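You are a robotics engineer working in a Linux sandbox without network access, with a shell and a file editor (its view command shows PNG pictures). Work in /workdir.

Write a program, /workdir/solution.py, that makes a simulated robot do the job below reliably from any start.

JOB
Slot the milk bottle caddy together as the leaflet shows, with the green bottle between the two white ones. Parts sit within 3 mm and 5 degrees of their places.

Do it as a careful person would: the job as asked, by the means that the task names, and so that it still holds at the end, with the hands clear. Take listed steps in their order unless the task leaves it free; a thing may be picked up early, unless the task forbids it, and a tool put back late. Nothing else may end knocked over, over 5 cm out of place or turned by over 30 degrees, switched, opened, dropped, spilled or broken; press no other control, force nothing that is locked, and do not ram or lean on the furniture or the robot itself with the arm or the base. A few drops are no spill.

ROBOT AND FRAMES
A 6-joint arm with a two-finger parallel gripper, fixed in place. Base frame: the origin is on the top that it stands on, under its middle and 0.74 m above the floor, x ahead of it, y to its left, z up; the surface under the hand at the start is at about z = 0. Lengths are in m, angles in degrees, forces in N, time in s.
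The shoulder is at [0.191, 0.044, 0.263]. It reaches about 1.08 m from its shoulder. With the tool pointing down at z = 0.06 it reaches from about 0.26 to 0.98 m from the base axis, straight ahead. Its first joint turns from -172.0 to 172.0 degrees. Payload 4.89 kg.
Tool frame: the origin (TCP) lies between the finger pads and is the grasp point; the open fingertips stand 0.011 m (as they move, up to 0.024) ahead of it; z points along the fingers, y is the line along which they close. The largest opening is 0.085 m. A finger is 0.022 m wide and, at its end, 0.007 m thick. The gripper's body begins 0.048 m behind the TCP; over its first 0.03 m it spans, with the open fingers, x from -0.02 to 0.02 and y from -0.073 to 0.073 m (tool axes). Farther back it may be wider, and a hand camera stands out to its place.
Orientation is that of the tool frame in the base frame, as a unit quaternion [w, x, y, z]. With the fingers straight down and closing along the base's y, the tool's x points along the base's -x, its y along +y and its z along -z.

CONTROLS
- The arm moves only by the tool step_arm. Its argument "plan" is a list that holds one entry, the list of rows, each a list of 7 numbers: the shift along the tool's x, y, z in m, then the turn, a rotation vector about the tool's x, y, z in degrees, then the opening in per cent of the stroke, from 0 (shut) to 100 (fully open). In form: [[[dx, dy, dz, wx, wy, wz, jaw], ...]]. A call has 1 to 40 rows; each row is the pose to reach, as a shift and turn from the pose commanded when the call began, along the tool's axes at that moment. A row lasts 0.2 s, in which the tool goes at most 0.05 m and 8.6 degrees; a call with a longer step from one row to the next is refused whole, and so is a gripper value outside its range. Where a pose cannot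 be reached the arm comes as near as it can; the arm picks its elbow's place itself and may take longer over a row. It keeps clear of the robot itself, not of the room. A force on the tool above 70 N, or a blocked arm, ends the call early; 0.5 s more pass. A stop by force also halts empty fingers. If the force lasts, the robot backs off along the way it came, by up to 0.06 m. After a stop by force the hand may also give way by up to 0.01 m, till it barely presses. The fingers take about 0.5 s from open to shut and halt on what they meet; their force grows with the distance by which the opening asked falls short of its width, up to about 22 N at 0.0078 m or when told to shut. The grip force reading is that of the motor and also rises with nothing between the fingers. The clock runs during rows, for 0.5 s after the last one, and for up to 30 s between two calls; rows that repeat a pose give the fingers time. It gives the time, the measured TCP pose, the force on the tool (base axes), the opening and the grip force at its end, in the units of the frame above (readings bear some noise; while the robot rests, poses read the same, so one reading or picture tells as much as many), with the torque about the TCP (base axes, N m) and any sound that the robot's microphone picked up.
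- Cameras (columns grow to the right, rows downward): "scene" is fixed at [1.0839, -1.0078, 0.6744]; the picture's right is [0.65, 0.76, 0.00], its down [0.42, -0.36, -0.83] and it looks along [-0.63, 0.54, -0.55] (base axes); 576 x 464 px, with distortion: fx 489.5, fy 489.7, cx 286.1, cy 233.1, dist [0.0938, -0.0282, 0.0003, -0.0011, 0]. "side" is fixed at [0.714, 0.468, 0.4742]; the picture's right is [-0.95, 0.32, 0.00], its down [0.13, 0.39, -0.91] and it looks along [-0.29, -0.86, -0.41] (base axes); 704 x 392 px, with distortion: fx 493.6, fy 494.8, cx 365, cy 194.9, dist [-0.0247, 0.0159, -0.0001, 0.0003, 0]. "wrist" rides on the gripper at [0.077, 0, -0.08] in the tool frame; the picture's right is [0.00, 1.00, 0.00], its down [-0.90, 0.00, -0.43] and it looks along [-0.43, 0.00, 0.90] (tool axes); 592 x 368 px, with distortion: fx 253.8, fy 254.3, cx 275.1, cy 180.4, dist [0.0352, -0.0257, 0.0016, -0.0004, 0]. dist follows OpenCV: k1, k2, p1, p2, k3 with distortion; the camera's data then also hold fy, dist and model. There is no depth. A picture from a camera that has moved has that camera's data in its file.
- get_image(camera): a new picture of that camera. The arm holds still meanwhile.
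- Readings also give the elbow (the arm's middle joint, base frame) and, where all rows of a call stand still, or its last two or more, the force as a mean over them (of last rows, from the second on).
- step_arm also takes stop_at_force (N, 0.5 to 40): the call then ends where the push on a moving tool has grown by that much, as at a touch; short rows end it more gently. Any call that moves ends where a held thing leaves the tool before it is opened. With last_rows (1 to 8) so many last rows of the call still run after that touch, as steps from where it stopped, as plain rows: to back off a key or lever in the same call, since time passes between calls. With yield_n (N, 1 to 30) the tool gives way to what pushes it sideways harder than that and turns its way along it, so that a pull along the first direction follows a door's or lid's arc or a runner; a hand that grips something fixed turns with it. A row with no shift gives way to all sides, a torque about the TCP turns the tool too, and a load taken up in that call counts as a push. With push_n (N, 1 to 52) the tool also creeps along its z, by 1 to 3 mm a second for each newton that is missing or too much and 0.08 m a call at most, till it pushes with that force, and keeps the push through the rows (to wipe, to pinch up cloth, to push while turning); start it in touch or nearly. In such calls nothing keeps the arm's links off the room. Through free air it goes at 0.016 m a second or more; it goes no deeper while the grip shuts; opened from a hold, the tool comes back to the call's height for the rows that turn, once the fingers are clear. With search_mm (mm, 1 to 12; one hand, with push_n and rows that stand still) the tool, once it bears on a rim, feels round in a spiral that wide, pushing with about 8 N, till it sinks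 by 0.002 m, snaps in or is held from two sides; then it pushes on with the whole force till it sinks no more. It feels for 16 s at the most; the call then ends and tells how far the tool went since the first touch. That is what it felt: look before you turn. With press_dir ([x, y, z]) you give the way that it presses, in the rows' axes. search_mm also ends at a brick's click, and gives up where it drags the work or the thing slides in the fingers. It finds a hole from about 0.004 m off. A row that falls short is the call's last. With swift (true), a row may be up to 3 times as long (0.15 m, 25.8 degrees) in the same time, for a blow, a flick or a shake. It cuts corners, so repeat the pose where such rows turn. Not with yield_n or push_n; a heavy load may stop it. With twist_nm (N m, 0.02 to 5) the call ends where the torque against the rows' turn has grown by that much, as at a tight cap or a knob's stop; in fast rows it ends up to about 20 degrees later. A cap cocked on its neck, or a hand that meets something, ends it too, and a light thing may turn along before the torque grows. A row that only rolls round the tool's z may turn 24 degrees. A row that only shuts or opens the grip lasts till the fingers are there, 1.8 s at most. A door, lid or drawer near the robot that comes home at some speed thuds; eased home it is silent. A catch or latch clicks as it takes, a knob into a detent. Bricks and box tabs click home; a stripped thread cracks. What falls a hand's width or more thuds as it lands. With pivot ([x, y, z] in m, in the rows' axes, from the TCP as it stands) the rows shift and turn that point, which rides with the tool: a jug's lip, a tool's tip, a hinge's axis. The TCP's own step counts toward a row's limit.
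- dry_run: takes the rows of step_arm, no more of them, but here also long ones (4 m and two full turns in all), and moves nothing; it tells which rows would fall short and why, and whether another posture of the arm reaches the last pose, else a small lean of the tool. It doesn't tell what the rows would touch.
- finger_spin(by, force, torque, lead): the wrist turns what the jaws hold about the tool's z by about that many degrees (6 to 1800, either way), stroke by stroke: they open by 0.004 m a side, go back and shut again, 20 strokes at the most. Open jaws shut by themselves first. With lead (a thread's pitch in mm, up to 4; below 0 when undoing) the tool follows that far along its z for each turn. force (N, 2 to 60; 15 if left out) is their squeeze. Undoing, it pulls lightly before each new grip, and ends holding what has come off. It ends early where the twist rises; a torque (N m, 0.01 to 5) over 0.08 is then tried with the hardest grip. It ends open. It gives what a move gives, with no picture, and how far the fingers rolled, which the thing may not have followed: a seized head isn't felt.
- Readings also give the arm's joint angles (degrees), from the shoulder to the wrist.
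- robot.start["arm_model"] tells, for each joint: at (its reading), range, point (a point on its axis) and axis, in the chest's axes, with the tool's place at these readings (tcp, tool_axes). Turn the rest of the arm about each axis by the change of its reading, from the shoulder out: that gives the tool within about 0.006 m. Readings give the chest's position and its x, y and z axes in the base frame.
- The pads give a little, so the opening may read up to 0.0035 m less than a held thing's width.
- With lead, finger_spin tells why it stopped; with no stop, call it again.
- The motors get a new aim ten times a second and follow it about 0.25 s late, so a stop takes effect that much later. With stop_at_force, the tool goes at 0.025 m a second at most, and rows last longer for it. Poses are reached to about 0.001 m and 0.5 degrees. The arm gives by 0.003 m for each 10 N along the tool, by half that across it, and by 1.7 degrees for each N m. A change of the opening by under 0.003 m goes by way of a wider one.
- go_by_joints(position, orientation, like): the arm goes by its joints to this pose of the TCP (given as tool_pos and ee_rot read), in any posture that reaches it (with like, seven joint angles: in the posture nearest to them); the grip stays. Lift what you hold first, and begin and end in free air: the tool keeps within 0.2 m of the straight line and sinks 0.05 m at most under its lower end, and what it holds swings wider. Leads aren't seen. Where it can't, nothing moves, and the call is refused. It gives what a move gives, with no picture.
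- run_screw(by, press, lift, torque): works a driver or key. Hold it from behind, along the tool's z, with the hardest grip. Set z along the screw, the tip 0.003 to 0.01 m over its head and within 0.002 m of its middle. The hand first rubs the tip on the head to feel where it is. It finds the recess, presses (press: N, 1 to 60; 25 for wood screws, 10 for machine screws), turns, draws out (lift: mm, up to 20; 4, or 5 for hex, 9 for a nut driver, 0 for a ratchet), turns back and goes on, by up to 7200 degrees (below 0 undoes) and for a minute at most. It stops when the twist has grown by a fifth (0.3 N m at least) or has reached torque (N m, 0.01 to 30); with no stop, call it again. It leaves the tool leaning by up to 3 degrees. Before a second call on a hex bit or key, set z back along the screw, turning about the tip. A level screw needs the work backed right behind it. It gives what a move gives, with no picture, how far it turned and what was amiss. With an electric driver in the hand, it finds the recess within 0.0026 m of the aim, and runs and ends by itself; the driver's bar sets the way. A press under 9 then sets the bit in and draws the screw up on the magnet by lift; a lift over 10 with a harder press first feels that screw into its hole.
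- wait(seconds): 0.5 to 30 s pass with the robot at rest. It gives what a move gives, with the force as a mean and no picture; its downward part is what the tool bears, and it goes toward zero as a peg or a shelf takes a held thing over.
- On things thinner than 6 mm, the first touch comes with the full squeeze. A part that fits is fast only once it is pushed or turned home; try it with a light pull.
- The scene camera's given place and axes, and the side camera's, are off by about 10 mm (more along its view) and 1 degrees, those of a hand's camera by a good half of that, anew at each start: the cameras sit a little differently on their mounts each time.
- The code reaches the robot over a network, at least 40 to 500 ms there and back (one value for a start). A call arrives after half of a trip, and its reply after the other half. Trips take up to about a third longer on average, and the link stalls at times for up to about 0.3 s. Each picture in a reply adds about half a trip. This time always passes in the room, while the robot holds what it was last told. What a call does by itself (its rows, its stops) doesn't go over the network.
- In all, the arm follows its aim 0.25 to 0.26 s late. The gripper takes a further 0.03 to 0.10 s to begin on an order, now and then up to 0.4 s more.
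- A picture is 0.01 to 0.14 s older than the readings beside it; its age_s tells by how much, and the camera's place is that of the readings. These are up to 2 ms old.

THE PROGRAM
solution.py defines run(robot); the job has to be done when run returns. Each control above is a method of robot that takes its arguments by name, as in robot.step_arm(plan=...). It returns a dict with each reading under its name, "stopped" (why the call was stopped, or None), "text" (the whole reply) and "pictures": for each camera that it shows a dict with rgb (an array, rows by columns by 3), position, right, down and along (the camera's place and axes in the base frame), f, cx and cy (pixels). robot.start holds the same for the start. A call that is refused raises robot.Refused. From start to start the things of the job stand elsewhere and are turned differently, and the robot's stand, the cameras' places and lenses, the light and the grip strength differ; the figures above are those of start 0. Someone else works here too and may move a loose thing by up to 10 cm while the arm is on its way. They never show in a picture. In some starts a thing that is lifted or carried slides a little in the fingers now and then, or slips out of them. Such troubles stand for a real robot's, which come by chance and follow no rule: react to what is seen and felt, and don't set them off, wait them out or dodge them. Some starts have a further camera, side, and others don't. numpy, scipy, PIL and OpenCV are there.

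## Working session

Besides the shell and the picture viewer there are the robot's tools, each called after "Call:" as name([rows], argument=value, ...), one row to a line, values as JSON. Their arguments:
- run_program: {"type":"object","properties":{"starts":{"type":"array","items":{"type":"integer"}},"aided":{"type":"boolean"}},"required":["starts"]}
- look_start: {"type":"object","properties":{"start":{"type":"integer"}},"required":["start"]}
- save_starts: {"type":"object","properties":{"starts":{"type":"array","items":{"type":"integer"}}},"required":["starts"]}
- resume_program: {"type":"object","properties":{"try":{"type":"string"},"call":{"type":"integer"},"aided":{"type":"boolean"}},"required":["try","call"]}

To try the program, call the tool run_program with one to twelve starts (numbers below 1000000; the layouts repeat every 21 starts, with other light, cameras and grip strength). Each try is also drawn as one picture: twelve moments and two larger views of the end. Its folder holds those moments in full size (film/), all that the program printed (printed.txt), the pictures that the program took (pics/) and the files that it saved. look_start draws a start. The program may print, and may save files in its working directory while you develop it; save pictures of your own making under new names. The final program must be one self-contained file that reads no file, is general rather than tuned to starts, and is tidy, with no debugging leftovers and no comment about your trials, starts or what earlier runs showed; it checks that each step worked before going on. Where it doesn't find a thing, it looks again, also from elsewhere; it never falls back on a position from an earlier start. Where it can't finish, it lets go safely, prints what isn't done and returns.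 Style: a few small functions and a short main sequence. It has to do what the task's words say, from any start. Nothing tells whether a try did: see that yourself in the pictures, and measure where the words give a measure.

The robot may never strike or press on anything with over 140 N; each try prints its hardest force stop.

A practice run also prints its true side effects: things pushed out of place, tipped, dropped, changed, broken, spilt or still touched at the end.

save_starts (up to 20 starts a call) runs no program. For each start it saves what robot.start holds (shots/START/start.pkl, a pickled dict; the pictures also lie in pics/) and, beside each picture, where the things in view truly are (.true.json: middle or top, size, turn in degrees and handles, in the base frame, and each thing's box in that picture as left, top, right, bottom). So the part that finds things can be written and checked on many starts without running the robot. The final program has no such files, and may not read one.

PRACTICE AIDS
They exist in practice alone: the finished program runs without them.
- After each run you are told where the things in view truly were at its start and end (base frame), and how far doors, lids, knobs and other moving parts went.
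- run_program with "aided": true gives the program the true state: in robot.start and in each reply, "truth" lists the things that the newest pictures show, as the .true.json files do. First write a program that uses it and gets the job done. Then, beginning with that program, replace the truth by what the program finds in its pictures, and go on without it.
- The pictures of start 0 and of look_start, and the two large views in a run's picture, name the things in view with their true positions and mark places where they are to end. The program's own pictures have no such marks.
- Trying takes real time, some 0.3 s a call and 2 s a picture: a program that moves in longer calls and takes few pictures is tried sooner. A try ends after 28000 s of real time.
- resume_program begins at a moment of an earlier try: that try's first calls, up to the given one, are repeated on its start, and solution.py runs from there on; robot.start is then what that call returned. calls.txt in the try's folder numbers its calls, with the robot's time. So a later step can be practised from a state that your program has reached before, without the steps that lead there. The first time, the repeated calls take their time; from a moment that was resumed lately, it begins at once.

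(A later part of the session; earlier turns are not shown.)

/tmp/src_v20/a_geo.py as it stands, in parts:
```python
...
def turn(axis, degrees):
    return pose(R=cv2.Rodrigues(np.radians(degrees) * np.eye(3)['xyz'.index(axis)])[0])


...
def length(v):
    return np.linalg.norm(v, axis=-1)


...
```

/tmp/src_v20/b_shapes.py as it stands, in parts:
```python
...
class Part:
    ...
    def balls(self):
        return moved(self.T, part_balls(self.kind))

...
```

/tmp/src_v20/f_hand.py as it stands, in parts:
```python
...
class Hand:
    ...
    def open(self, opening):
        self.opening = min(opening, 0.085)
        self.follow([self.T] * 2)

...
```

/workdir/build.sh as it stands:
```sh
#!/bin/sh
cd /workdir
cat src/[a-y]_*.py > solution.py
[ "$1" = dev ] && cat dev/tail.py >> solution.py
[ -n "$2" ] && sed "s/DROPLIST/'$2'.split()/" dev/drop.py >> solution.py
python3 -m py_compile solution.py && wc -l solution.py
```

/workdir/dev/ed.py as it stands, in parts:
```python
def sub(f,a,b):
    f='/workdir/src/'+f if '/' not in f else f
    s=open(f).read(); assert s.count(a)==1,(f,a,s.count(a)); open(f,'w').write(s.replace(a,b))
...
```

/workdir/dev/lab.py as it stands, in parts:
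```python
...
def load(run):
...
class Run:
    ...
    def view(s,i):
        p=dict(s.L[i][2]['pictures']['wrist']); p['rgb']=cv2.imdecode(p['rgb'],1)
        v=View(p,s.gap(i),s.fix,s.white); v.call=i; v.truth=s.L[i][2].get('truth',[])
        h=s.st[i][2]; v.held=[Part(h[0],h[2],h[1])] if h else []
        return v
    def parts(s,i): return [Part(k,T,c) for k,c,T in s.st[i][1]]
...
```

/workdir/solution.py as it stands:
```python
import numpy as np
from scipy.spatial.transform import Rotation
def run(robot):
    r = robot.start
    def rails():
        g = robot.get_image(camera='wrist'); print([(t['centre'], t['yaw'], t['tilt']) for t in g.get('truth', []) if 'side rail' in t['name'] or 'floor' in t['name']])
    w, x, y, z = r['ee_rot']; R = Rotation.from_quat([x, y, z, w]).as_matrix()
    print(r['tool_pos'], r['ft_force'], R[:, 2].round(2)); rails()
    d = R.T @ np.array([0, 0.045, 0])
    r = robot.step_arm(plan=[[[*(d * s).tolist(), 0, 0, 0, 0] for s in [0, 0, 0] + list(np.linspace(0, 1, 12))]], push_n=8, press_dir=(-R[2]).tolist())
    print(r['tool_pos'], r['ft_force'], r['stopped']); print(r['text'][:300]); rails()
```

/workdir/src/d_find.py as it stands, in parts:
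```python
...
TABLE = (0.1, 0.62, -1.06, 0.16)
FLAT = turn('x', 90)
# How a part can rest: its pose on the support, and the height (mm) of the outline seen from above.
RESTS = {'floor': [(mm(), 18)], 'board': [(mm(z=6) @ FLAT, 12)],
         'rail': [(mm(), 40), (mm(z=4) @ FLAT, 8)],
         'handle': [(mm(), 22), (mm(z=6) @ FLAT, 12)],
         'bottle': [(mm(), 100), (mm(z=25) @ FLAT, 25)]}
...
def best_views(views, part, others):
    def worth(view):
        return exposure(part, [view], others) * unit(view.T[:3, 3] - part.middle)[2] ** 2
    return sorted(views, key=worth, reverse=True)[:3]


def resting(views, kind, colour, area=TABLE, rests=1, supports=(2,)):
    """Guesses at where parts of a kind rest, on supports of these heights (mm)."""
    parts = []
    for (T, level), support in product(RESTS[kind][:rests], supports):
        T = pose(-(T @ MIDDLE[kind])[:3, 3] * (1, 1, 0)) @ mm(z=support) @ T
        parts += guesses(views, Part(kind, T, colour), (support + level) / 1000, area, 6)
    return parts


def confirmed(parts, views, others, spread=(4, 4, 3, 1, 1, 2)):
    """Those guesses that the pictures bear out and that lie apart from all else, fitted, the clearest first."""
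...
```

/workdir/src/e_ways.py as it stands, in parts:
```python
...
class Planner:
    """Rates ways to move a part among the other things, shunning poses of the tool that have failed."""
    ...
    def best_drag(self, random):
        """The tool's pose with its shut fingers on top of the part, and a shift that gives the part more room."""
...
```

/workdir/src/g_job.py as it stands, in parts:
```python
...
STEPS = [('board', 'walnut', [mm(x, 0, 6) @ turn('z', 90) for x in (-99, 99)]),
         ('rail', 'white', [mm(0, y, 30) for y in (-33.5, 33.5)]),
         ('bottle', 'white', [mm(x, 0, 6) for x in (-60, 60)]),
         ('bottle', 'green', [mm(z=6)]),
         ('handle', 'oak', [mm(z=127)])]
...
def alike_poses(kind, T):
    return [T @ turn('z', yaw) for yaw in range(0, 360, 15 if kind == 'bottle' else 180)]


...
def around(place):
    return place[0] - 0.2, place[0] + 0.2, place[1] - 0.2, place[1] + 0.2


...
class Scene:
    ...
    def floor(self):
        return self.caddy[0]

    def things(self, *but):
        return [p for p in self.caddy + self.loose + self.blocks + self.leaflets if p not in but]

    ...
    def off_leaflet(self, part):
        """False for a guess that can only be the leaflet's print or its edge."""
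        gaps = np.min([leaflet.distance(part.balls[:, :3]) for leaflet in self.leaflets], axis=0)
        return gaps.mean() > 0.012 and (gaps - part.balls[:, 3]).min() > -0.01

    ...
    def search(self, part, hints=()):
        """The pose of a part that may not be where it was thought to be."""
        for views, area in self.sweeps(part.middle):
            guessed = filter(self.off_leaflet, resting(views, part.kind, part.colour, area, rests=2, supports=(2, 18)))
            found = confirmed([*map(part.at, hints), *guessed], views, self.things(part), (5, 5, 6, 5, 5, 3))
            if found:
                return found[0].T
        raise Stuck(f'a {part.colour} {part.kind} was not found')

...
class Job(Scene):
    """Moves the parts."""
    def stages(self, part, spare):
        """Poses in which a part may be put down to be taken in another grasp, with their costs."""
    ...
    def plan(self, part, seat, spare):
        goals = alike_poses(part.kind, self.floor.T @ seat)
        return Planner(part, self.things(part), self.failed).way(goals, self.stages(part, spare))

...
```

```bash
cd /workdir && sed -n 60,120p dev/tail.py; grep -n -E "DROPPED|STUCK|search|drag" runs/024_start59/trace.txt | head -40; cat dev/tr.py dev/show.py
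```

```text
            r = f(self, *a, **k)
        except Exception as e:
            say(name, 'raised', repr(e)); raise
        if after: say(name, '->', after(self, r, *a, **k))
        return r
    setattr(cls, name, g)
wrap(Scene, 'refit', after=lambda s, r, p, *a: f'{SCORES[-1]} {err(p)}')
wrap(Scene, 'refit_caddy', after=lambda s, r, *a: f'{SCORES[-1]} {err(s.floor)}')
_rh = Scene.refit_held
def _r(s, *a):
    n = len(SCORES); r = _rh(s, *a)
    say('refit_held ->', max(SCORES[n:]), err(s.held), 'n', len(SCORES) - n)
    return r
Scene.refit_held = _r
wrap(Scene, 'find_caddy', after=lambda s, r: err(s.floor))
wrap(Scene, 'search', before=lambda s, p, *a: f'{p.colour} {p.kind}', after=lambda s, r, p, *a: err(p.at(r)))
wrap(Scene, 'measure_camera', after=lambda s, r: f'{r} fix {s.hand.fix[:3, 3] * 1000} leaflets {len(s.leaflets)}')
wrap(Scene, 'survey', after=lambda s, r: [f'{p.kind}{p.middle * 1000}' for p in s.caddy + s.loose])
wrap(Job, 'plan', after=lambda s, r, p, *a: f"{p.kind} cost {r.cost:.2f} g{[i for i, g in enumerate(grasps(p.kind)) if g is r.grasp]} stage {r.stage is not None}")
wrap(Job, 'pick', before=lambda s, p, g: f'==== {p.colour} {p.kind}')
wrap(Job, 'let_go', before=lambda s: '')
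wrap(Job, 'check', before=lambda s: '')
_feel = Hand.feel
def _f(self, shift, force):
    T = shift @ self.T; _feel(self, shift, force)
    say(f"feel left {(self.T - T)[:3, 3] * 1000} r {np.degrees(rotvec(self.T @ inv(T)))} gap {self.gap}")
Hand.feel = _f
_settle = Hand.settle
def _s(self, T, points, *a):
    n = len(REC.log); _settle(self, T, points, *a)
    say('settle', len(REC.log) - n, ((apply(self.T, points) - apply(T, points)) * 1000).ravel())
Hand.settle = _s
def run(robot):
    global REC
    REC = Recorder(robot)
    REC.log[0] = ('start', {}, {k: v for k, v in robot.start.items() if k != 'pictures'})
    t0 = time.process_time()
    try:
        _run(REC)
    except Exception:
        print(traceback.format_exc()[-900:])
    finally:
        print(f'calls {len(REC.log)} t {REC.t:.0f} cpu {time.process_time() - t0:.0f}')
        pickle.dump(REC.log, open('log.pkl', 'wb')); pickle.dump((STATES, FITS), open('fits.pkl', 'wb'))
wrap(Job, 'drag', before=lambda s, p: f'{p.colour} {p.kind} {p.middle * 1000}', after=lambda s, r, p: f'{p.middle * 1000}')
23:[73 152] DROPPED board
27:[81 169] search walnut board
28:[87 188] search -> board err [-0.2 -1.9 -0.7] yaw -0.6 tilt 81.5/81
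67:[154 317] search walnut board
68:[160 336] search -> board err [ 0.1 -1.3 -1. ] yaw -0.2 tilt 90.2/90
91:[203 421] DROPPED rail
95:[211 437] search white rail
96:[234 494] search -> rail err [-297.9 -116.     0.6] yaw 73.0 tilt 88.3/40
98:[234 494] drag white rail [ 145.1 -423.    18.6]
100:[238 516] drag raised Stuck('the hand cannot get at the white rail')
101:[238 516] STUCK the hand cannot get at the white rail
126:[292 627] DROPPED bottle
130:[300 643] search white bottle
131:[306 662] search -> bottle err [ 0.5 -0.7  0.3] yaw 0.0 tilt 97.4/101
133:[306 662] drag white bottle [ 488.5 -661.7   30.3]
136:[315 698] drag -> [ 488.8 -616.2   30.9]
140:[323 714] search white bottle
141:[329 734] search -> bottle err [-0.1 -0.3  0.3] yaw 0.0 tilt 97.5/101
143:[329 734] drag white bottle [ 489.9 -657.3   30.3]
146:[338 766] drag -> [ 467.5 -618.3   30.5]
150:[346 782] search white bottle
151:[352 802] search -> bottle err [ 0.5 -1.5  1.1] yaw 0.0 tilt 92.1/90
153:[352 802] drag white bottle [ 311.5 -802.5   30.1]
156:[361 834] drag -> [ 334.  -841.7   29. ]
160:[369 850] search white bottle
161:[376 872] search -> bottle err [ 0.2 -1.1 -0.2] yaw 0.0 tilt 90.4/90
163:[376 872] drag white bottle [ 311.2 -804.1   28.8]
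166:[386 911] drag -> [ 311.2 -759.4   28.8]
170:[394 927] search white bottle
171:[400 951] search -> bottle err [ 0.4 -1.4 -0.8] yaw 0.0 tilt 90.8/91
173:[400 951] drag white bottle [ 309.4 -805.4   27.2]
176:[409 988] drag -> [ 270.8 -827.7   28.1]
180:[417 1004] search white bottle
181:[423 1030] search -> bottle err [ 1.1 -1.5 -0.3] yaw 0.0 tilt 91.7/91
183:[423 1030] drag white bottle [ 309.1 -807.5   27.7]
186:[432 1067] drag -> [ 347.8 -785.1   28.2]
190:[440 1083] search white bottle
191:[446 1109] search -> bottle err [ 0.6 -1.3 -0.1] yaw 0.0 tilt 91.5/91
193:[446 1109] drag white bottle [ 348.6 -784.3   27.9]
196:[455 1146] drag -> [ 371.4 -823.8   27.8]
import pickle,sys,numpy as np
L=pickle.load(open(f'/workdir/runs/{sys.argv[1]}/log.pkl','rb')); last={}
for i in range(int(sys.argv[2]),int(sys.argv[3])+1):
    n,kw,r=L[i]
    out=[]
    for t in r.get('truth',[]):
        if any(w in t['name'] for w in sys.argv[4].split(',')):
            k=(t['name'],tuple(np.round(np.array(t['centre'])/.003)),t['tilt']//3)
            if k not in last: last[k]=1; out.append(f"{t['name']} {t['centre']} yaw {t['yaw']} tilt {t['tilt']}")
    if out: print(i,n,r.get('tool_pos'),out)
exec(open('/workdir/dev/lab.py').read())
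R=Run(sys.argv[1]); ims=[]; k=float(sys.argv[3]) if len(sys.argv)>3 else 1
for i in eval(sys.argv[2]):
    v=R.view(i); v.held=[]
    ims.append(draw(v,R.fitted(i) or R.parts(i),k=k) if len(sys.argv)<5 else draw(v,[],k=k,mask=False))
sheet(ims,1 if k>=2 or len(ims)==1 else 2 if len(ims)<7 else 3)
```

```bash
cd /workdir && OMP_NUM_THREADS=1 python3 dev/tr.py 024_start59 205 234 "rail"; python3 - <<'EOF'
import pickle
L=pickle.load(open('/workdir/runs/024_start59/log.pkl','rb'))
print([i for i in range(205,236) if L[i][0]=='get_image'])
EOF
OMP_NUM_THREADS=1 python3 dev/show.py 024_start59 "[i for i in range(211,219) if R.L[i][0]=='get_image'][-4:]" 1 raw
```

```text
205 step_arm [0.4452, -0.2817, 0.1359] ['caddy side rail [0.443, -0.307, 0.018] yaw -169.0 tilt 40', 'caddy side rail [0.411, -0.025, 0.024] yaw 171.0 tilt 0', 'caddy rail tray [0.405, -0.064, 0.009] yaw 81.0 tilt 0']
[207, 209, 211, 213, 215, 217, 220, 222, 224, 226, 228, 230, 232, 234]
```

View /tmp/m1.png

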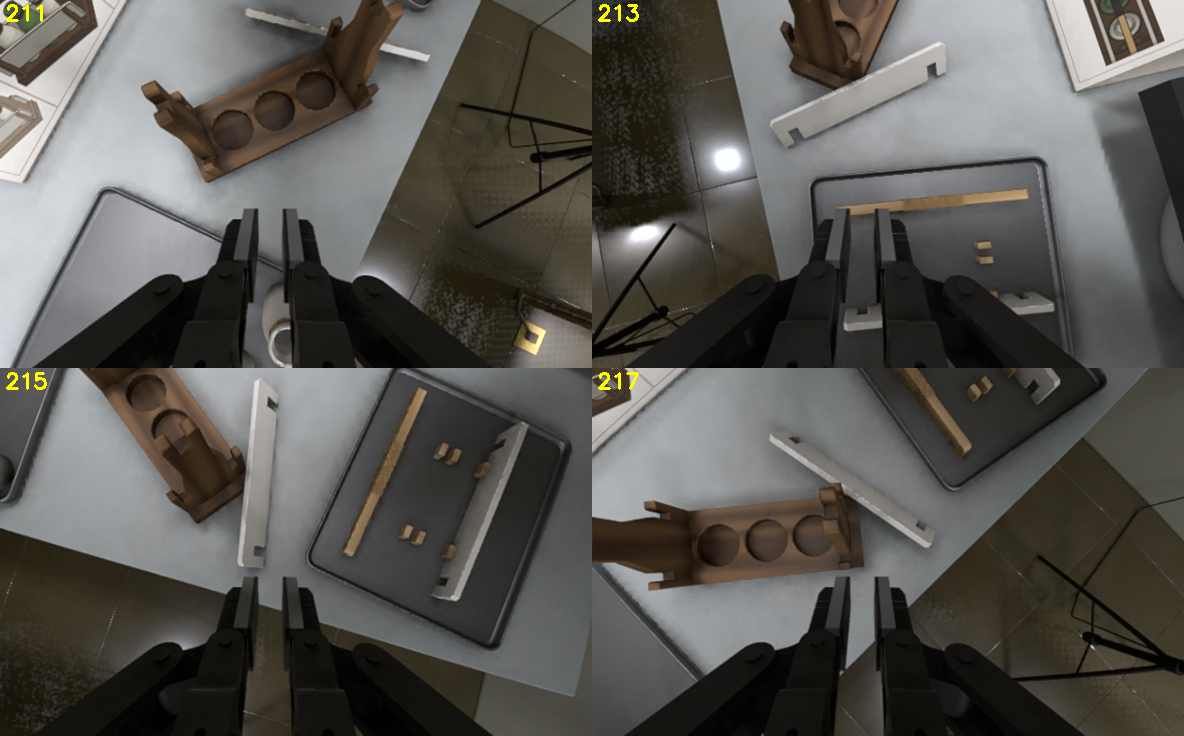

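```bash
cd /workdir && cat > /tmp/t.py <<'EOF'
exec(open('/workdir/dev/lab.py').read())
A=Run('024_start59'); V=[A.view(i) for i in (213,215,217)]
for v in V: v.held=[]
ps=A.parts(217); 
print([(p.kind,p.T[:3,3]) for p in ps])
me=min((p for p in ps if p.kind=='rail'),key=lambda p:length(p.middle-(.443,-.307,.018)))
others=[p for p in ps if p is not me]
RESTS['rail']+= [(mm(z=3)@turn('x',a),31) for a in (45,)]
RESTS['rail'][1]=RESTS['rail'][1]
t=time.time()
G=resting(V,'rail','white',around(me.middle),rests=3,supports=(2,18)); print(time.time()-t)
for k,g in enumerate(G):
    if length(g.middle-(.443,-.307,.018))>0.04: continue
    for roll in (0,-45,45) if k<24 else (0,):
        h=g.at(g.T@MIDDLE['rail']@turn('x',roll)@inv(MIDDLE['rail']))
        m,s=fit([h],best_views(V,h,others),others,(5,5,6,5,5,3)); T=m@h.T
        print(k,roll,(g.middle-(.443,-.307,.018))*1000,round(s,2),(h.at(T).middle-(.443,-.307,.018))*1000,round(np.degrees(np.arccos(T[2,2]))))
EOF
OMP_NUM_THREADS=1 python3 /tmp/t.py
```

```text
[('floor', array([ 0.42, -0.44, -0.  ])), ('board', array([ 0.35, -0.51,  0.01])), ('board', array([ 0.48, -0.36,  0.01])), ('rail', array([ 0.41, -0.03,  0.  ])), ('rail', array([ 0.44, -0.29,  0.  ])), ('bottle', array([ 0.51, -0.75,  0.  ])), ('bottle', array([ 0.54, -0.65,  0.  ])), ('bottle', array([ 0.52, -0.83,  0.  ])), ('handle', array([ 0.39, -0.15,  0.  ])), ('blocks', array([ 0.41, -0.03,  0.  ])), ('blocks', array([ 0.4 , -0.09,  0.  ])), ('leaflet', array([ 0.17, -0.47,  0.  ]))]
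2.4626617431640625
0 0 [  0.79 -13.72   4.  ] 0.24 [ 1.71 -9.61 -4.29] 10
0 -45 [  0.79 -13.72   4.  ] 0.21 [  3.09 -16.46  -2.05] 31
0 45 [  0.79 -13.72   4.  ] 0.27 [ 0.61 -3.7  -2.6 ] 50
6 0 [ 0.79 -9.72 20.  ] 0.17 [ 0.4  -5.61 13.15] 11
6 -45 [ 0.79 -9.72 20.  ] 0.18 [-0.05 -0.31 24.18] 43
6 45 [ 0.79 -9.72 20.  ] 0.47 [-0.02 -1.32 -0.13] 38
7 0 [20.79 -5.72 20.  ] 0.18 [28.15 -4.44 16.33] 0
7 -45 [20.79 -5.72 20.  ] 0.18 [24.26  4.57 24.28] 43
7 45 [20.79 -5.72 20.  ] 0.18 [24.11  2.59 16.35] 46
12 0 [  0.79  -1.72 -12.  ] 0.25 [  1.26  -6.13 -12.41] 82
12 -45 [  0.79  -1.72 -12.  ] 0.47 [-0.   -1.32 -0.43] 38
12 45 [  0.79  -1.72 -12.  ] 0.24 [  0.73  -4.21 -21.45] 127
18 0 [-1.21  2.28  4.  ] 0.25 [-1.04  3.53 10.63] 94
18 -45 [-1.21  2.28  4.  ] 0.47 [-0.01 -1.31 -0.32] 38
18 45 [-1.21  2.28  4.  ] 0.19 [-1.11  4.09  0.68] 133
23 0 [  2.79 -35.72   4.  ] 0.12 [  2.57 -30.28  13.23] 92
23 -45 [  2.79 -35.72   4.  ] 0.13 [  2.13 -27.72   6.85] 49
23 45 [  2.79 -35.72   4.  ] 0.07 [  1.79 -34.99  14.9 ] 133
24 0 [-1.21  0.28  1.14] 0.47 [-0.01 -1.32 -0.34] 38
25 0 [  6.79 -31.72   1.14] 0.17 [  4.59 -21.81   0.6 ] 48
30 0 [ 2.79  6.28 17.14] 0.47 [ 0.01 -1.3  -0.22] 38
31 0 [  4.79 -27.72  17.14] 0.13 [  2.38 -25.56  16.74] 48
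```

```bash
cd /workdir && cat > /tmp/e.py <<'EOF'
exec(open('dev/ed.py').read())
sub('d_find.py', "'rail': [(mm(), 40), (mm(z=4) @ FLAT, 8)],", "'rail': [(mm(), 40), (mm(z=4) @ FLAT, 8), (mm(z=3) @ turn('x', 45), 31), (mm(z=31) @ turn('x', 135), 31)],")
sub('d_find.py', "area=TABLE, rests=1, supports=(2,)):", "area=TABLE, supports=(2,), fallen=False):")
sub('d_find.py', "product(RESTS[kind][:rests], supports)", "product(RESTS[kind] if fallen else RESTS[kind][:1], supports)")
sub('d_find.py', "# How a part can rest: its pose on the support, and the height (mm) of the outline seen from above.",
 "# How a part rests, and how else it can after a fall: its pose, and the height (mm) of the outline seen from above.")
sub('g_job.py', "area, rests=2, supports=(2, 18)))", "area, (2, 18), fallen=True))")
sub('g_job.py', "        return gaps.mean() > 0.012 and (gaps - part.balls[:, 3]).min() > -0.01",
 "        share = 20 if part.colour == 'white' else 50\n        return np.percentile(gaps, share) > 0.012 and (gaps - part.balls[:, 3]).min() > -0.01")
EOF
python3 /tmp/e.py; cat > /tmp/t.py <<'EOF'
exec(open('/workdir/dev/lab.py').read())
A=Run('024_start59')
ps=A.parts(217); 
me=min((p for p in ps if p.kind=='rail'),key=lambda p:length(p.middle-(.443,-.307,.018)))
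J=Job.__new__(Job); J.caddy=ps[:3]; J.loose=ps[3:-1]; J.blocks=[]; J.leaflets=ps[-1:]; J.failed=[]
for ids,area in (((213,215,217),around(me.middle)),(range(220,235,2),TABLE)):
    V=[A.view(i) for i in ids]
    for v in V: v.held=[]
    t=time.time()
    G=resting(V,'rail','white',area,(2,18),True); G2=list(filter(J.off_leaflet,G))
    F=confirmed(G2,V,J.things(me),(5,5,6,5,5,3))
    print(len(G),len(G2),time.time()-t,[(p.middle*1000,round(np.degrees(np.arccos(p.T[2,2])))) for p in F])
    P=Planner(F[0],J.things(me),[]); print(J.plan.__func__ and P.way(alike_poses('rail',J.floor.T@STEPS[1][2][0]),J.stages(F[0],[])).cost)
    T,sh=P.best_drag(np.random.default_rng(0)); print(T[:3,3]*1000,T[:3,2],sh[:3,3]*1000)
EOF
OMP_NUM_THREADS=1 python3 /tmp/t.py
```

```text
48 48 9.32288908958435 [(array([ 443.01, -308.3 ,   17.78]), 38)]
inf
[ 462.3  -305.01   49.09] [-0.3  -0.17 -0.94] [-38.97  22.5    0.  ]
48 22 17.815184831619263 [(array([ 443.11, -308.61,   17.87]), 38)]
inf
[ 462.4  -305.32   49.18] [-0.3  -0.17 -0.94] [-38.97  22.5    0.  ]
```

```bash
cd /workdir && ./build.sh dev "board bottle rail handle" && awk 'length>120' src/*.py | wc -l
```

```text
1494 solution.py
0
```

Call:
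run_program(starts=[42,43,59,47,98,100], aided=true)

```text
start 42: the program ran to its end; ended at 1095 s after 517 calls; force stops 0; side effects: none; picture: runs/026_start42/film.png
truly, at the start (base frame, m): caddy floor middle [0.384, -0.414, 0.009], turned -154.0 degrees; caddy end board middle [0.348, -0.824, 0.01], turned 97.0 degrees; caddy side rail middle [0.394, -0.074, 0.024], turned -178.0 degrees; caddy end board middle [0.333, -0.697, 0.01], turned 97.0 degrees; caddy side rail middle [0.397, -0.015, 0.024], turned -178.0 degrees; caddy handle middle [0.386, -0.137, 0.015], turned -180.0 degrees; white milk bottle middle [0.485, -0.657, 0.054], turned -173.0 degrees; green milk bottle middle [0.507, -0.839, 0.054], turned 164.0 degrees; white milk bottle middle [0.495, -0.742, 0.054], turned -173.0 degrees; caddy leaflet middle [0.176, -0.439, 0.143], turned 98.0 degrees; caddy board tray middle [0.403, -0.757, 0.007], turned 98.0 degrees
truly, at the end (base frame, m): caddy floor middle [0.384, -0.414, 0.009], turned -154.0 degrees; caddy end board middle [0.472, -0.37, 0.079], turned 117.0 degrees; caddy side rail middle [0.399, -0.444, 0.05], turned -154.0 degrees; caddy end board middle [0.295, -0.459, 0.079], turned 117.0 degrees; caddy side rail middle [0.368, -0.385, 0.05], turned -154.0 degrees; caddy handle middle [0.384, -0.415, 0.138], turned -154.0 degrees; white milk bottle middle [0.329, -0.44, 0.056], turned -44.0 degrees; green milk bottle middle [0.384, -0.414, 0.056], turned 175.0 degrees; white milk bottle middle [0.437, -0.387, 0.056], turned -177.0 degrees; caddy board tray middle [0.403, -0.757, 0.007], turned 98.0 degrees; caddy leaflet middle [0.134, -0.432, 0.133], turned 105.0 degrees
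Trying again: the board slipped out of the fingers.
Trying again: the rail slipped out of the fingers.
Trying again: the bottle slipped out of the fingers.
Trying again: the handle slipped out of the fingers.
The caddy is together.
calls 518 t 1094 cpu 217

start 43: the program ran to its end; ended at 1641 s after 696 calls; force stops 0; side effects: none; picture: runs/026_start43/film.png
truly, at the start (base frame, m): caddy floor middle [0.365, -0.35, 0.009], turned 143.0 degrees; caddy end board middle [0.331, -0.831, 0.01], turned 85.0 degrees; caddy side rail middle [0.405, -0.073, 0.024], turned -172.0 degrees; caddy end board middle [0.342, -0.704, 0.01], turned 85.0 degrees; caddy side rail middle [0.397, -0.013, 0.024], turned -172.0 degrees; caddy handle middle [0.414, -0.14, 0.015], turned -172.0 degrees; white milk bottle middle [0.488, -0.687, 0.054], turned -114.0 degrees; green milk bottle middle [0.46, -0.859, 0.054], turned 22.0 degrees; white milk bottle middle [0.492, -0.782, 0.054], turned 175.0 degrees; caddy rail tray middle [0.403, -0.053, 0.009], turned 98.0 degrees; caddy leaflet middle [0.053, -0.505, 0.133], turned 94.0 degrees
truly, at the end (base frame, m): caddy floor middle [0.366, -0.356, 0.009], turned 145.0 degrees; caddy end board middle [0.285, -0.298, 0.079], turned 54.0 degrees; caddy side rail middle [0.385, -0.328, 0.05], turned 144.0 degrees; caddy end board middle [0.446, -0.413, 0.079], turned -126.0 degrees; caddy side rail middle [0.346, -0.383, 0.05], turned 145.0 degrees; caddy handle middle [0.366, -0.356, 0.138], turned 144.0 degrees; white milk bottle middle [0.415, -0.391, 0.056], turned -116.0 degrees; green milk bottle middle [0.365, -0.355, 0.056], turned 16.0 degrees; white milk bottle middle [0.318, -0.321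, 0.056], turned 125.0 degrees; caddy rail tray middle [0.476, -0.101, 0.009], turned 61.0 degrees
Trying again: the board slipped out of the fingers.
Trying again: the fingers did not get round the board.
Trying again: the rail slipped out of the fingers.
Trying again: the rail slipped out of the fingers.
Trying again: a handle nearby has been moved.
Trying again: the fingers did not get round the rail.
Trying again: a rail nearby has been moved.
Trying again: the rail had to be drawn into the open.
Trying again: a handle nearby has been moved.
Trying again: the bottle slipped out of the fingers.
Trying again: the handle slipped out of the fingers.
The caddy is together.
calls 697 t 1640 cpu 382

start 59: the program ran to its end; ended at 1519 s after 614 calls; force stops 1, the hardest at 70 N; side effects: caddy tray r tipped; caddy tray r on the floor; picture: runs/026_start59/film.png
truly, at the start (base frame, m): caddy floor middle [0.414, -0.435, 0.009], turned -128.0 degrees; caddy end board middle [0.359, -0.813, 0.01], turned 91.0 degrees; caddy side rail middle [0.402, -0.084, 0.024], turned 171.0 degrees; caddy end board middle [0.356, -0.685, 0.01], turned 91.0 degrees; caddy side rail middle [0.411, -0.024, 0.024], turned 171.0 degrees; caddy handle middle [0.391, -0.151, 0.015], turned 171.0 degrees; white milk bottle middle [0.535, -0.649, 0.054], turned 145.0 degrees; green milk bottle middle [0.516, -0.831, 0.054], turned -179.0 degrees; white milk bottle middle [0.514, -0.746, 0.054], turned -179.0 degrees; caddy leaflet middle [0.066, -0.456, 0.133], turned 90.0 degrees; caddy board tray middle [0.419, -0.748, 0.007], turned 91.0 degrees
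truly, at the end (base frame, m): caddy floor middle [0.412, -0.435, 0.009], turned -126.0 degrees; caddy end board middle [0.471, -0.355, 0.079], turned -36.0 degrees; caddy side rail middle [0.439, -0.455, 0.05], turned 54.0 degrees; caddy end board middle [0.354, -0.515, 0.079], turned 144.0 degrees; caddy side rail middle [0.721, -0.55, -0.736], turned 137.0 degrees; caddy handle middle [0.892, -0.468, -0.734], turned 142.0 degrees; white milk bottle middle [0.377, -0.483, 0.056], turned -147.0 degrees; green milk bottle middle [0.412, -0.434, 0.056], turned -178.0 degrees; white milk bottle middle [0.447, -0.386, 0.056], turned -74.0 degrees; caddy board tray middle [0.419, -0.748, 0.007], turned 91.0 degrees
Trying again: the board slipped out of the fingers.
Trying again: the rail slipped out of the fingers.
Trying again: the rail had to be drawn into the open.
Trying again: the fingers did not get round the rail.
Trying again: the caddy is not where it was.
Trying again: a handle nearby has been moved.
STUCK the hand cannot get at the white rail
Trying again: the bottle slipped out of the fingers.
Trying again: the bottle is not where it was.
Trying again: stopped in row 11: the held thing left the tool; the commanded pose is now the measured one.
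STUCK the hand cannot get at the oak handle
The caddy is together.
calls 615 t 1519 cpu 404

start 47: the program ran to its end; ended at 1037 s after 531 calls; force stops 0; side effects: none; picture: runs/026_start47/film.png
truly, at the start (base frame, m): caddy floor middle [0.4, -0.447, 0.009], turned -15.0 degrees; caddy end board middle [0.359, -0.877, 0.01], turned 95.0 degrees; caddy side rail middle [0.408, -0.135, 0.024], turned 179.0 degrees; caddy end board middle [0.347, -0.749, 0.01], turned 95.0 degrees; caddy side rail middle [0.409, -0.075, 0.024], turned 179.0 degrees; caddy handle middle [0.36, -0.293, 0.011], turned 5.0 degrees; white milk bottle middle [0.449, -0.599, 0.05], turned -161.0 degrees; green milk bottle middle [0.517, -0.883, 0.054], turned -175.0 degrees; white milk bottle middle [0.522, -0.743, 0.054], turned -23.0 degrees; caddy leaflet middle [0.044, -0.493, 0.133], turned 103.0 degrees
truly, at the end (base frame, m): caddy floor middle [0.401, -0.447, 0.009], turned -15.0 degrees; caddy end board middle [0.305, -0.421, 0.079], turned 75.0 degrees; caddy side rail middle [0.392, -0.479, 0.05], turned 165.0 degrees; caddy end board middle [0.496, -0.473, 0.079], turned -105.0 degrees; caddy side rail middle [0.409, -0.415, 0.05], turned 165.0 degrees; caddy handle middle [0.401, -0.447, 0.138], turned -15.0 degrees; white milk bottle middle [0.459, -0.462, 0.056], turned 153.0 degrees; green milk bottle middle [0.4, -0.446, 0.056], turned 170.0 degrees; white milk bottle middle [0.342, -0.431, 0.056], turned -23.0 degrees; caddy rail tray middle [0.408, -0.114, 0.009], turned 89.0 degrees
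Trying again: the board is not where it was.
Trying again: the board slipped out of the fingers.
Trying again: the rail slipped out of the fingers.
Trying again: the bottle slipped out of the fingers.
Trying again: the handle slipped out of the fingers.
The caddy is together.
calls 532 t 1036 cpu 234

start 98: the program ran to its end; ended at 1748 s after 706 calls; force stops 0; side effects: none; picture: runs/026_start98/film.png
truly, at the start (base frame, m): caddy floor middle [0.409, -0.453, 0.009], turned -132.0 degrees; caddy end board middle [0.36, -0.841, 0.01], turned 103.0 degrees; caddy side rail middle [0.383, -0.146, 0.024], turned 179.0 degrees; caddy end board middle [0.332, -0.716, 0.01], turned 103.0 degrees; caddy side rail middle [0.384, -0.086, 0.024], turned 179.0 degrees; caddy handle middle [0.415, -0.113, 0.015], turned -179.0 degrees; white milk bottle middle [0.488, -0.649, 0.054], turned 165.0 degrees; green milk bottle middle [0.517, -0.827, 0.054], turned -167.0 degrees; white milk bottle middle [0.48, -0.761, 0.054], turned 129.0 degrees; caddy rail tray middle [0.383, -0.126, 0.009], turned 89.0 degrees
truly, at the end (base frame, m): caddy floor middle [0.407, -0.454, 0.009], turned -132.0 degrees; caddy end board middle [0.474, -0.381, 0.079], turned -42.0 degrees; caddy side rail middle [0.377, -0.276, 0.004], turned 180.0 degrees; caddy end board middle [0.341, -0.528, 0.079], turned -42.0 degrees; caddy side rail middle [0.382, -0.432, 0.05], turned -132.0 degrees; caddy handle middle [0.408, -0.454, 0.138], turned 48.0 degrees; white milk bottle middle [0.367, -0.498, 0.056], turned 167.0 degrees; green milk bottle middle [0.406, -0.455, 0.056], turned -162.0 degrees; white milk bottle middle [0.448, -0.409, 0.056],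 turned 149.0 degrees; caddy board tray middle [0.412, -0.754, 0.007], turned 107.0 degrees; caddy leaflet middle [0.082, -0.444, 0.133], turned 91.0 degrees
Trying again: the board slipped out of the fingers.
Trying again: the rail slipped out of the fingers.
Trying again: the rail had to be drawn into the open.
Trying again: the rail had to be drawn into the open.
Trying again: the rail had to be drawn into the open.
Trying again: the rail had to be drawn into the open.
Trying again: the rail had to be drawn into the open.
Trying again: the rail had to be drawn into the open.
Trying again: the rail had to be drawn into the open.
STUCK the white rail did not go into its seat
Trying again: a handle nearby has been moved.
Trying again: the bottle slipped out of the fingers.
Trying again: a bottle nearby has been moved.
Trying again: a bottle nearby has been moved.
Trying again: the handle slipped out of the fingers.
The caddy is together.
calls 707 t 1747 cpu 449

start 100: the program ran to its end; ended at 757 s after 434 calls; force stops 0; side effects: none; picture: runs/026_start100/film.png
truly, at the start (base frame, m): caddy floor middle [0.45, -0.505, 0.009], turned -161.0 degrees; caddy end board middle [0.354, -0.81, 0.01], turned 89.0 degrees; caddy side rail middle [0.382, -0.146, 0.024], turned -172.0 degrees; caddy end board middle [0.355, -0.682, 0.01], turned 89.0 degrees; caddy side rail middle [0.373, -0.087, 0.024], turned -172.0 degrees; caddy handle middle [0.397, -0.241, 0.015], turned 7.0 degrees; white milk bottle middle [0.498, -0.656, 0.054], turned 3.0 degrees; green milk bottle middle [0.509, -0.833, 0.054], turned 179.0 degrees; white milk bottle middle [0.51, -0.748, 0.054], turned 179.0 degrees; caddy leaflet middle [0.051, -0.48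, 0.133], turned 82.0 degrees; caddy board tray middle [0.415, -0.747, 0.007], turned 89.0 degrees
truly, at the end (base frame, m): caddy floor middle [0.45, -0.506, 0.009], turned -161.0 degrees; caddy end board middle [0.544, -0.473, 0.079], turned -71.0 degrees; caddy side rail middle [0.439, -0.474, 0.05], turned -161.0 degrees; caddy end board middle [0.357, -0.539, 0.079], turned 109.0 degrees; caddy side rail middle [0.461, -0.538, 0.05], turned -161.0 degrees; caddy handle middle [0.45, -0.506, 0.138], turned 19.0 degrees; white milk bottle middle [0.393, -0.526, 0.056], turned -23.0 degrees; green milk bottle middle [0.45, -0.505, 0.056], turned -179.0 degrees; white milk bottle middle [0.507, -0.486, 0.056], turned 169.0 degrees; caddy board tray middle [0.415, -0.747, 0.007], turned 89.0 degrees; caddy leaflet middle [0.051, -0.48, 0.133], turned 82.0 degrees
Trying again: the board slipped out of the fingers.
Trying again: the rail slipped out of the fingers.
Trying again: the bottle slipped out of the fingers.
Trying again: the handle slipped out of the fingers.
The caddy is together.
calls 435 t 757 cpu 167
```

```bash
cd /workdir && grep -n -E "DROPPED|STUCK|search|drag|stop|SOUND|pick|raised" runs/026_start59/trace.txt | cut -c1-200 | sed -n 1,70p; OMP_NUM_THREADS=1 python3 dev/tr.py 026_start59 150 450 "rail,handle" | cut -c1-260 | head -50
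```

```text
6:[25 47] pick ==== walnut board
18:[46 111] pick ==== walnut board
23:[62 137]    SOUND ['heard: thud']
24:[63 138] DROPPED board
28:[71 156] search walnut board
29:[77 173] search -> board err [ 0.5 -1.3 -0.2] yaw -0.0 tilt 90.1/90
31:[77 173] pick ==== walnut board
46:[110 228] pick ==== walnut board
58:[136 279] pick ==== walnut board
74:[164 323] pick ==== white rail
79:[179 353] DROPPED rail
83:[187 368] search white rail
84:[193 388] search -> rail err [ 0.9 -1.6 -0.6] yaw -0.3 tilt 89.1/90
86:[193 388] drag white rail [ 428.9 -193.6   17.4]
89:[202 422] drag -> [ 406.1 -232.5   17.4]
93:[210 438] search white rail
94:[216 459] search -> rail err [ 0.6 -0.8 -0.6] yaw -0.4 tilt 88.5/90
96:[216 459] pick ==== white rail
100:[226 493]    stop stopped in row 1: the force on the tool passed its limit at 70 N (the readings are from af [-1.1, -0.6, 0.3]
101:[226 493] pick raised Trouble('the fingers did not get round the rail')
105:[235 516] search white rail
106:[241 535] search -> rail err [-0.2 -1.8 -0.6] yaw 0.2 tilt 88.9/90
108:[241 535] pick ==== white rail
119:[270 611] search white rail
120:[276 632] search -> rail err [ 0.4 -1.8 -0.4] yaw -0.4 tilt 88.8/90
122:[276 632] pick ==== white rail
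141:[312 711]    SOUND ['heard: thud, thud, thud']
143:[313 713] pick ==== white rail
162:[349 791] pick ==== white rail
163:[355 803] search oak handle
164:[378 850] search -> handle err [-412.  -562.7  740.3] yaw 37.9 tilt 88.7/90
165:[378 850] pick raised Trouble('a handle nearby has been moved')
169:[386 876] search white rail
170:[409 939] search -> rail err [-333.  -200.9  -41.5] yaw 33.8 tilt 86.2/0
172:[409 939] drag white rail [ 106.  -655.9    8.5]
174:[413 968] drag raised Stuck('the hand cannot get at the white rail')
175:[413 968] STUCK the hand cannot get at the white rail
180:[415 973] pick ==== white bottle
185:[429 1013] DROPPED bottle
189:[437 1027] search white bottle
190:[443 1050] search -> bottle err [ 0.5 -1.4  0.8] yaw 0.0 tilt 0.1/0
192:[443 1050] pick ==== white bottle
207:[471 1104] pick ==== white bottle
209:[476 1120] pick raised Trouble('the bottle is not where it was')
213:[484 1137] search white bottle
214:[490 1160] search -> bottle err [-0.1 -1.6  1. ] yaw 0.0 tilt 0.1/0
216:[490 1160] pick ==== white bottle
221:[504 1197]    stop stopped in row 11: the held thing left the tool; the commanded pose is now the measured on [-0.6, -0.2, 0.2]
225:[512 1212] search white bottle
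226:[518 1235] search -> bottle err [ 0.6 -2.2  1.2] yaw 0.0 tilt 89.4/90
228:[518 1235] pick ==== white bottle
237:[541 1316] pick ==== white bottle
252:[575 1393] pick ==== green bottle
267:[602 1455] drag oak handle [  480.  -1030.7     6.3]
269:[605 1491] drag raised Stuck('the hand cannot get at the oak handle')
270:[605 1491] STUCK the hand cannot get at the oak handle
150 step_arm [0.5072, -0.4949, 0.1953] ['caddy side rail [0.402, -0.084, 0.024] yaw 171.0 tilt 0', 'caddy side rail [0.411, -0.024, 0.024] yaw 171.0 tilt 0', 'caddy handle [0.391, -0.151, 0.015] yaw 171.0 tilt 0']
152 step_arm [0.4626, -0.3711, 0.1777] ['caddy rail tray [0.405, -0.064, 0.009] yaw 81.0 tilt 0']
176 step_arm [0.4073, -0.0846, 0.0672] ['caddy side rail [0.401, -0.083, 0.054] yaw 171.0 tilt 0']
177 step_arm [0.4292, -0.2209, 0.0935] ['caddy side rail [0.423, -0.219, 0.08] yaw 168.0 tilt 4']
178 step_arm [0.4288, -0.2204, 0.0932] ['caddy side rail [0.428, -0.192, 0.018] yaw 168.0 tilt 90']
201 step_arm [0.4067, -0.2257, 0.0373] ['caddy side rail [0.412, -0.224, 0.004] yaw 172.0 tilt 90']
226 step_arm [0.4115, -0.2251, 0.0253] ['caddy side rail [0.41, -0.029, 0.024] yaw 171.0 tilt 0', 'caddy handle [0.391, -0.153, 0.015] yaw 171.0 tilt 0', 'caddy rail tray [0.404, -0.068, 0.009] yaw 81.0 tilt 0']
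251 step_arm [0.4114, -0.2269, 0.0258] ['caddy side rail [0.411, -0.228, 0.004] yaw 171.0 tilt 91', 'caddy side rail [0.409, -0.03, 0.024] yaw 171.0 tilt 0', 'caddy handle [0.39, -0.156, 0.015] yaw 171.0 tilt 0', 'caddy rail tray [0.403, -0.07, 0.009] yaw 81.0
253 step_arm [0.4101, -0.2271, 0.0529] ['caddy side rail [0.41, -0.229, 0.032] yaw 171.0 tilt 92', 'caddy side rail [0.407, -0.03, 0.042] yaw 172.0 tilt 3', 'caddy handle [0.388, -0.157, 0.039] yaw 171.0 tilt 3', 'caddy rail tray [0.401, -0.071, 0.029] yaw 81.
254 step_arm [0.3294, -0.2026, 0.1871] ['caddy side rail [0.328, -0.204, 0.166] yaw 152.0 tilt 92', 'caddy side rail [0.392, -0.016, 0.175] yaw 152.0 tilt 3', 'caddy handle [0.332, -0.129, 0.174] yaw 152.0 tilt 3', 'caddy rail tray [0.373, -0.052, 0.163] yaw 6
255 step_arm [0.3326, -0.3614, 0.2305] ['caddy side rail [0.331, -0.36, 0.209] yaw 53.0 tilt 94', 'caddy side rail [0.508, -0.452, 0.213] yaw 53.0 tilt 5', 'caddy handle [0.405, -0.376, 0.215] yaw 53.0 tilt 5', 'caddy rail tray [0.473, -0.428, 0.201] yaw -37.0
257 step_arm [0.3525, -0.2141, 0.1146] ['caddy side rail [0.352, -0.216, 0.091] yaw 138.0 tilt 94', 'caddy side rail [0.458, -0.047, 0.087] yaw 138.0 tilt 14', 'caddy handle [0.374, -0.144, 0.09] yaw 138.0 tilt 14', 'caddy rail tray [0.434, -0.082, 0.077] yaw 
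258 step_arm [0.4109, -0.2275, 0.0608] ['caddy side rail [0.411, -0.229, 0.037] yaw 172.0 tilt 93', 'caddy side rail [0.4, -0.029, 0.05] yaw 172.0 tilt 10', 'caddy handle [0.388, -0.157, 0.042] yaw 172.0 tilt 10', 'caddy rail tray [0.401, -0.071, 0.036] yaw 82
260 step_arm [0.4105, -0.2262, 0.0463] ['caddy side rail [0.41, -0.227, 0.023] yaw 172.0 tilt 92', 'caddy side rail [0.401, -0.028, 0.039] yaw 172.0 tilt 6', 'caddy handle [0.388, -0.156, 0.031] yaw 172.0 tilt 6', 'caddy rail tray [0.401, -0.069, 0.025] yaw 82
261 step_arm [0.4109, -0.2268, 0.046] ['caddy side rail [0.401, -0.029, 0.039] yaw 172.0 tilt 6']
262 step_arm [0.4107, -0.2265, 0.0283] ['caddy side rail [0.41, -0.228, 0.005] yaw 172.0 tilt 92', 'caddy side rail [0.403, -0.029, 0.024] yaw 172.0 tilt 0', 'caddy handle [0.388, -0.156, 0.016] yaw 172.0 tilt 0']
286 step_arm [0.4049, -0.227, 0.0273] ['caddy handle [0.388, -0.159, 0.015] yaw 172.0 tilt 0', 'caddy rail tray [0.401, -0.071, 0.009] yaw 82.0 tilt 0']
288 step_arm [0.4047, -0.2273, 0.0545] ['caddy side rail [0.41, -0.23, 0.032] yaw 171.0 tilt 92', 'caddy side rail [0.404, -0.031, 0.041] yaw 171.0 tilt 3', 'caddy handle [0.388, -0.159, 0.039] yaw 171.0 tilt 3', 'caddy rail tray [0.402, -0.072, 0.028] yaw 81.
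289 step_arm [0.4125, -0.294, 0.2486] ['caddy side rail [0.411, -0.287, 0.222] yaw -41.0 tilt 106', 'caddy side rail [0.313, -0.46, 0.19] yaw -41.0 tilt 15', 'caddy handle [0.363, -0.398, 0.203] yaw -41.0 tilt 15', 'caddy rail tray [0.336, -0.422, 0.187] yaw -
290 step_arm [0.4157, -0.306, 0.291] ['caddy side rail [0.411, -0.302, 0.264] yaw -11.0 tilt 104', 'caddy side rail [0.41, -0.501, 0.239] yaw -11.0 tilt 14', 'caddy handle [0.424, -0.422, 0.249] yaw -11.0 tilt 14', 'caddy rail tray [0.412, -0.457, 0.234] yaw -
291 step_arm [0.5543, -0.4381, 0.2856] ['caddy side rail [0.548, -0.441, 0.259] yaw 51.0 tilt 104', 'caddy side rail [0.724, -0.532, 0.231] yaw 51.0 tilt 14', 'caddy handle [0.661, -0.484, 0.242] yaw 51.0 tilt 14', 'caddy rail tray [0.686, -0.511, 0.226] yaw -
292 get_image None ['caddy rail tray [0.686, -0.511, 0.227] yaw -39.0 tilt 14']
293 step_arm [0.4247, -0.4245, 0.2161] ['caddy side rail [0.419, -0.427, 0.189] yaw 52.0 tilt 104', 'caddy side rail [0.596, -0.517, 0.162] yaw 52.0 tilt 14', 'caddy handle [0.532, -0.469, 0.173] yaw 52.0 tilt 14', 'caddy rail tray [0.558, -0.495, 0.158] yaw -
294 get_image None ['caddy rail tray [0.558, -0.495, 0.157] yaw -38.0 tilt 14']
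295 step_arm [0.424, -0.4252, 0.1892] ['caddy side rail [0.418, -0.428, 0.162] yaw 52.0 tilt 104', 'caddy side rail [0.596, -0.518, 0.14] yaw 52.0 tilt 13', 'caddy handle [0.532, -0.47, 0.148] yaw 52.0 tilt 13', 'caddy rail tray [0.558, -0.497, 0.134] yaw -38.
296 get_image None ['caddy handle [0.532, -0.47, 0.149] yaw 52.0 tilt 13', 'caddy rail tray [0.558, -0.496, 0.134] yaw -38.0 tilt 13']
297 step_arm [0.4239, -0.4251, 0.1893] ['caddy side rail [0.418, -0.427, 0.162] yaw 52.0 tilt 104']
298 step_arm [0.4233, -0.4247, 0.1871] ['caddy side rail [0.418, -0.427, 0.16] yaw 52.0 tilt 103', 'caddy side rail [0.596, -0.517, 0.139] yaw 52.0 tilt 12', 'caddy rail tray [0.557, -0.496, 0.133] yaw -38.0 tilt 12']
299 step_arm [0.4228, -0.4246, 0.1885] ['caddy side rail [0.595, -0.517, 0.139] yaw 52.0 tilt 13', 'caddy handle [0.531, -0.469, 0.148] yaw 52.0 tilt 13']
300 step_arm [0.4229, -0.4254, 0.1904] ['caddy side rail [0.417, -0.428, 0.164] yaw 52.0 tilt 103', 'caddy side rail [0.595, -0.517, 0.14] yaw 52.0 tilt 13']
301 get_image None ['caddy side rail [0.595, -0.518, 0.139] yaw 52.0 tilt 13']
302 step_arm [0.4254, -0.4256, 0.1863] ['caddy side rail [0.42, -0.428, 0.16] yaw 52.0 tilt 103', 'caddy side rail [0.598, -0.518, 0.138] yaw 52.0 tilt 12', 'caddy handle [0.533, -0.47, 0.146] yaw 52.0 tilt 12', 'caddy rail tray [0.559, -0.497, 0.132] yaw -38.
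303 step_arm [0.4246, -0.4246, 0.1861] ['caddy side rail [0.419, -0.427, 0.16] yaw 52.0 tilt 102']
304 step_arm [0.4234, -0.4249, 0.1859] ['caddy side rail [0.418, -0.428, 0.16] yaw 52.0 tilt 102']
305 step_arm [0.4236, -0.4252, 0.1857] ['caddy side rail [0.418, -0.428, 0.159] yaw 52.0 tilt 101']
307 step_arm [0.4241, -0.4249, 0.1844] ['caddy side rail [0.419, -0.427, 0.159] yaw 52.0 tilt 99', 'caddy handle [0.533, -0.469, 0.145] yaw 52.0 tilt 12']
308 get_image None ['caddy side rail [0.419, -0.428, 0.159] yaw 52.0 tilt 99']
309 step_arm [0.4251, -0.4244, 0.1834] ['caddy side rail [0.42, -0.427, 0.158] yaw 52.0 tilt 98', 'caddy rail tray [0.56, -0.495, 0.131] yaw -38.0 tilt 12']
310 step_arm [0.4251, -0.4241, 0.1792] ['caddy side rail [0.42, -0.427, 0.156] yaw 53.0 tilt 92', 'caddy side rail [0.599, -0.515, 0.136] yaw 53.0 tilt 11', 'caddy handle [0.534, -0.468, 0.142] yaw 53.0 tilt 11', 'caddy rail tray [0.56, -0.495, 0.129] yaw -37.
312 step_arm [0.4241, -0.4225, 0.1782] ['caddy side rail [0.414, -0.423, 0.156] yaw 56.0 tilt 90', 'caddy side rail [0.721, -0.55, -0.736] yaw 137.0 tilt 90', 'caddy handle [0.892, -0.468, -0.734] yaw 142.0 tilt 90']
325 step_arm [0.4191, -0.4463, 0.1866] ['caddy side rail [0.415, -0.423, 0.187] yaw 56.0 tilt 90']
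326 step_arm [0.3865, -0.3481, 0.1751] ['caddy side rail [0.397, -0.334, 0.158] yaw 53.0 tilt 0']
328 step_arm [0.4601, -0.453, 0.2381] ['caddy side rail [0.471, -0.439, 0.222] yaw 53.0 tilt 0']
329 step_arm [0.432, -0.4689, 0.1571] ['caddy side rail [0.442, -0.455, 0.14] yaw 53.0 tilt 0']
331 step_arm [0.4318, -0.468, 0.117] ['caddy side rail [0.442, -0.454, 0.1] yaw 54.0 tilt 1']
333 step_arm [0.4288, -0.4678, 0.1197] ['caddy side rail [0.439, -0.454, 0.103] yaw 54.0 tilt 0']
334 step_arm [0.4299, -0.4675, 0.1204] ['caddy side rail [0.44, -0.453, 0.104] yaw 54.0 tilt 0']
335 step_arm [0.4295, -0.4679, 0.086] ['caddy side rail [0.44, -0.454, 0.069] yaw 54.0 tilt 0']
336 step_arm [0.429, -0.4675, 0.1206] ['caddy side rail [0.439, -0.453, 0.104] yaw 54.0 tilt 0']
338 get_image None ['caddy side rail [0.441, -0.454, 0.103] yaw 54.0 tilt 0']
```

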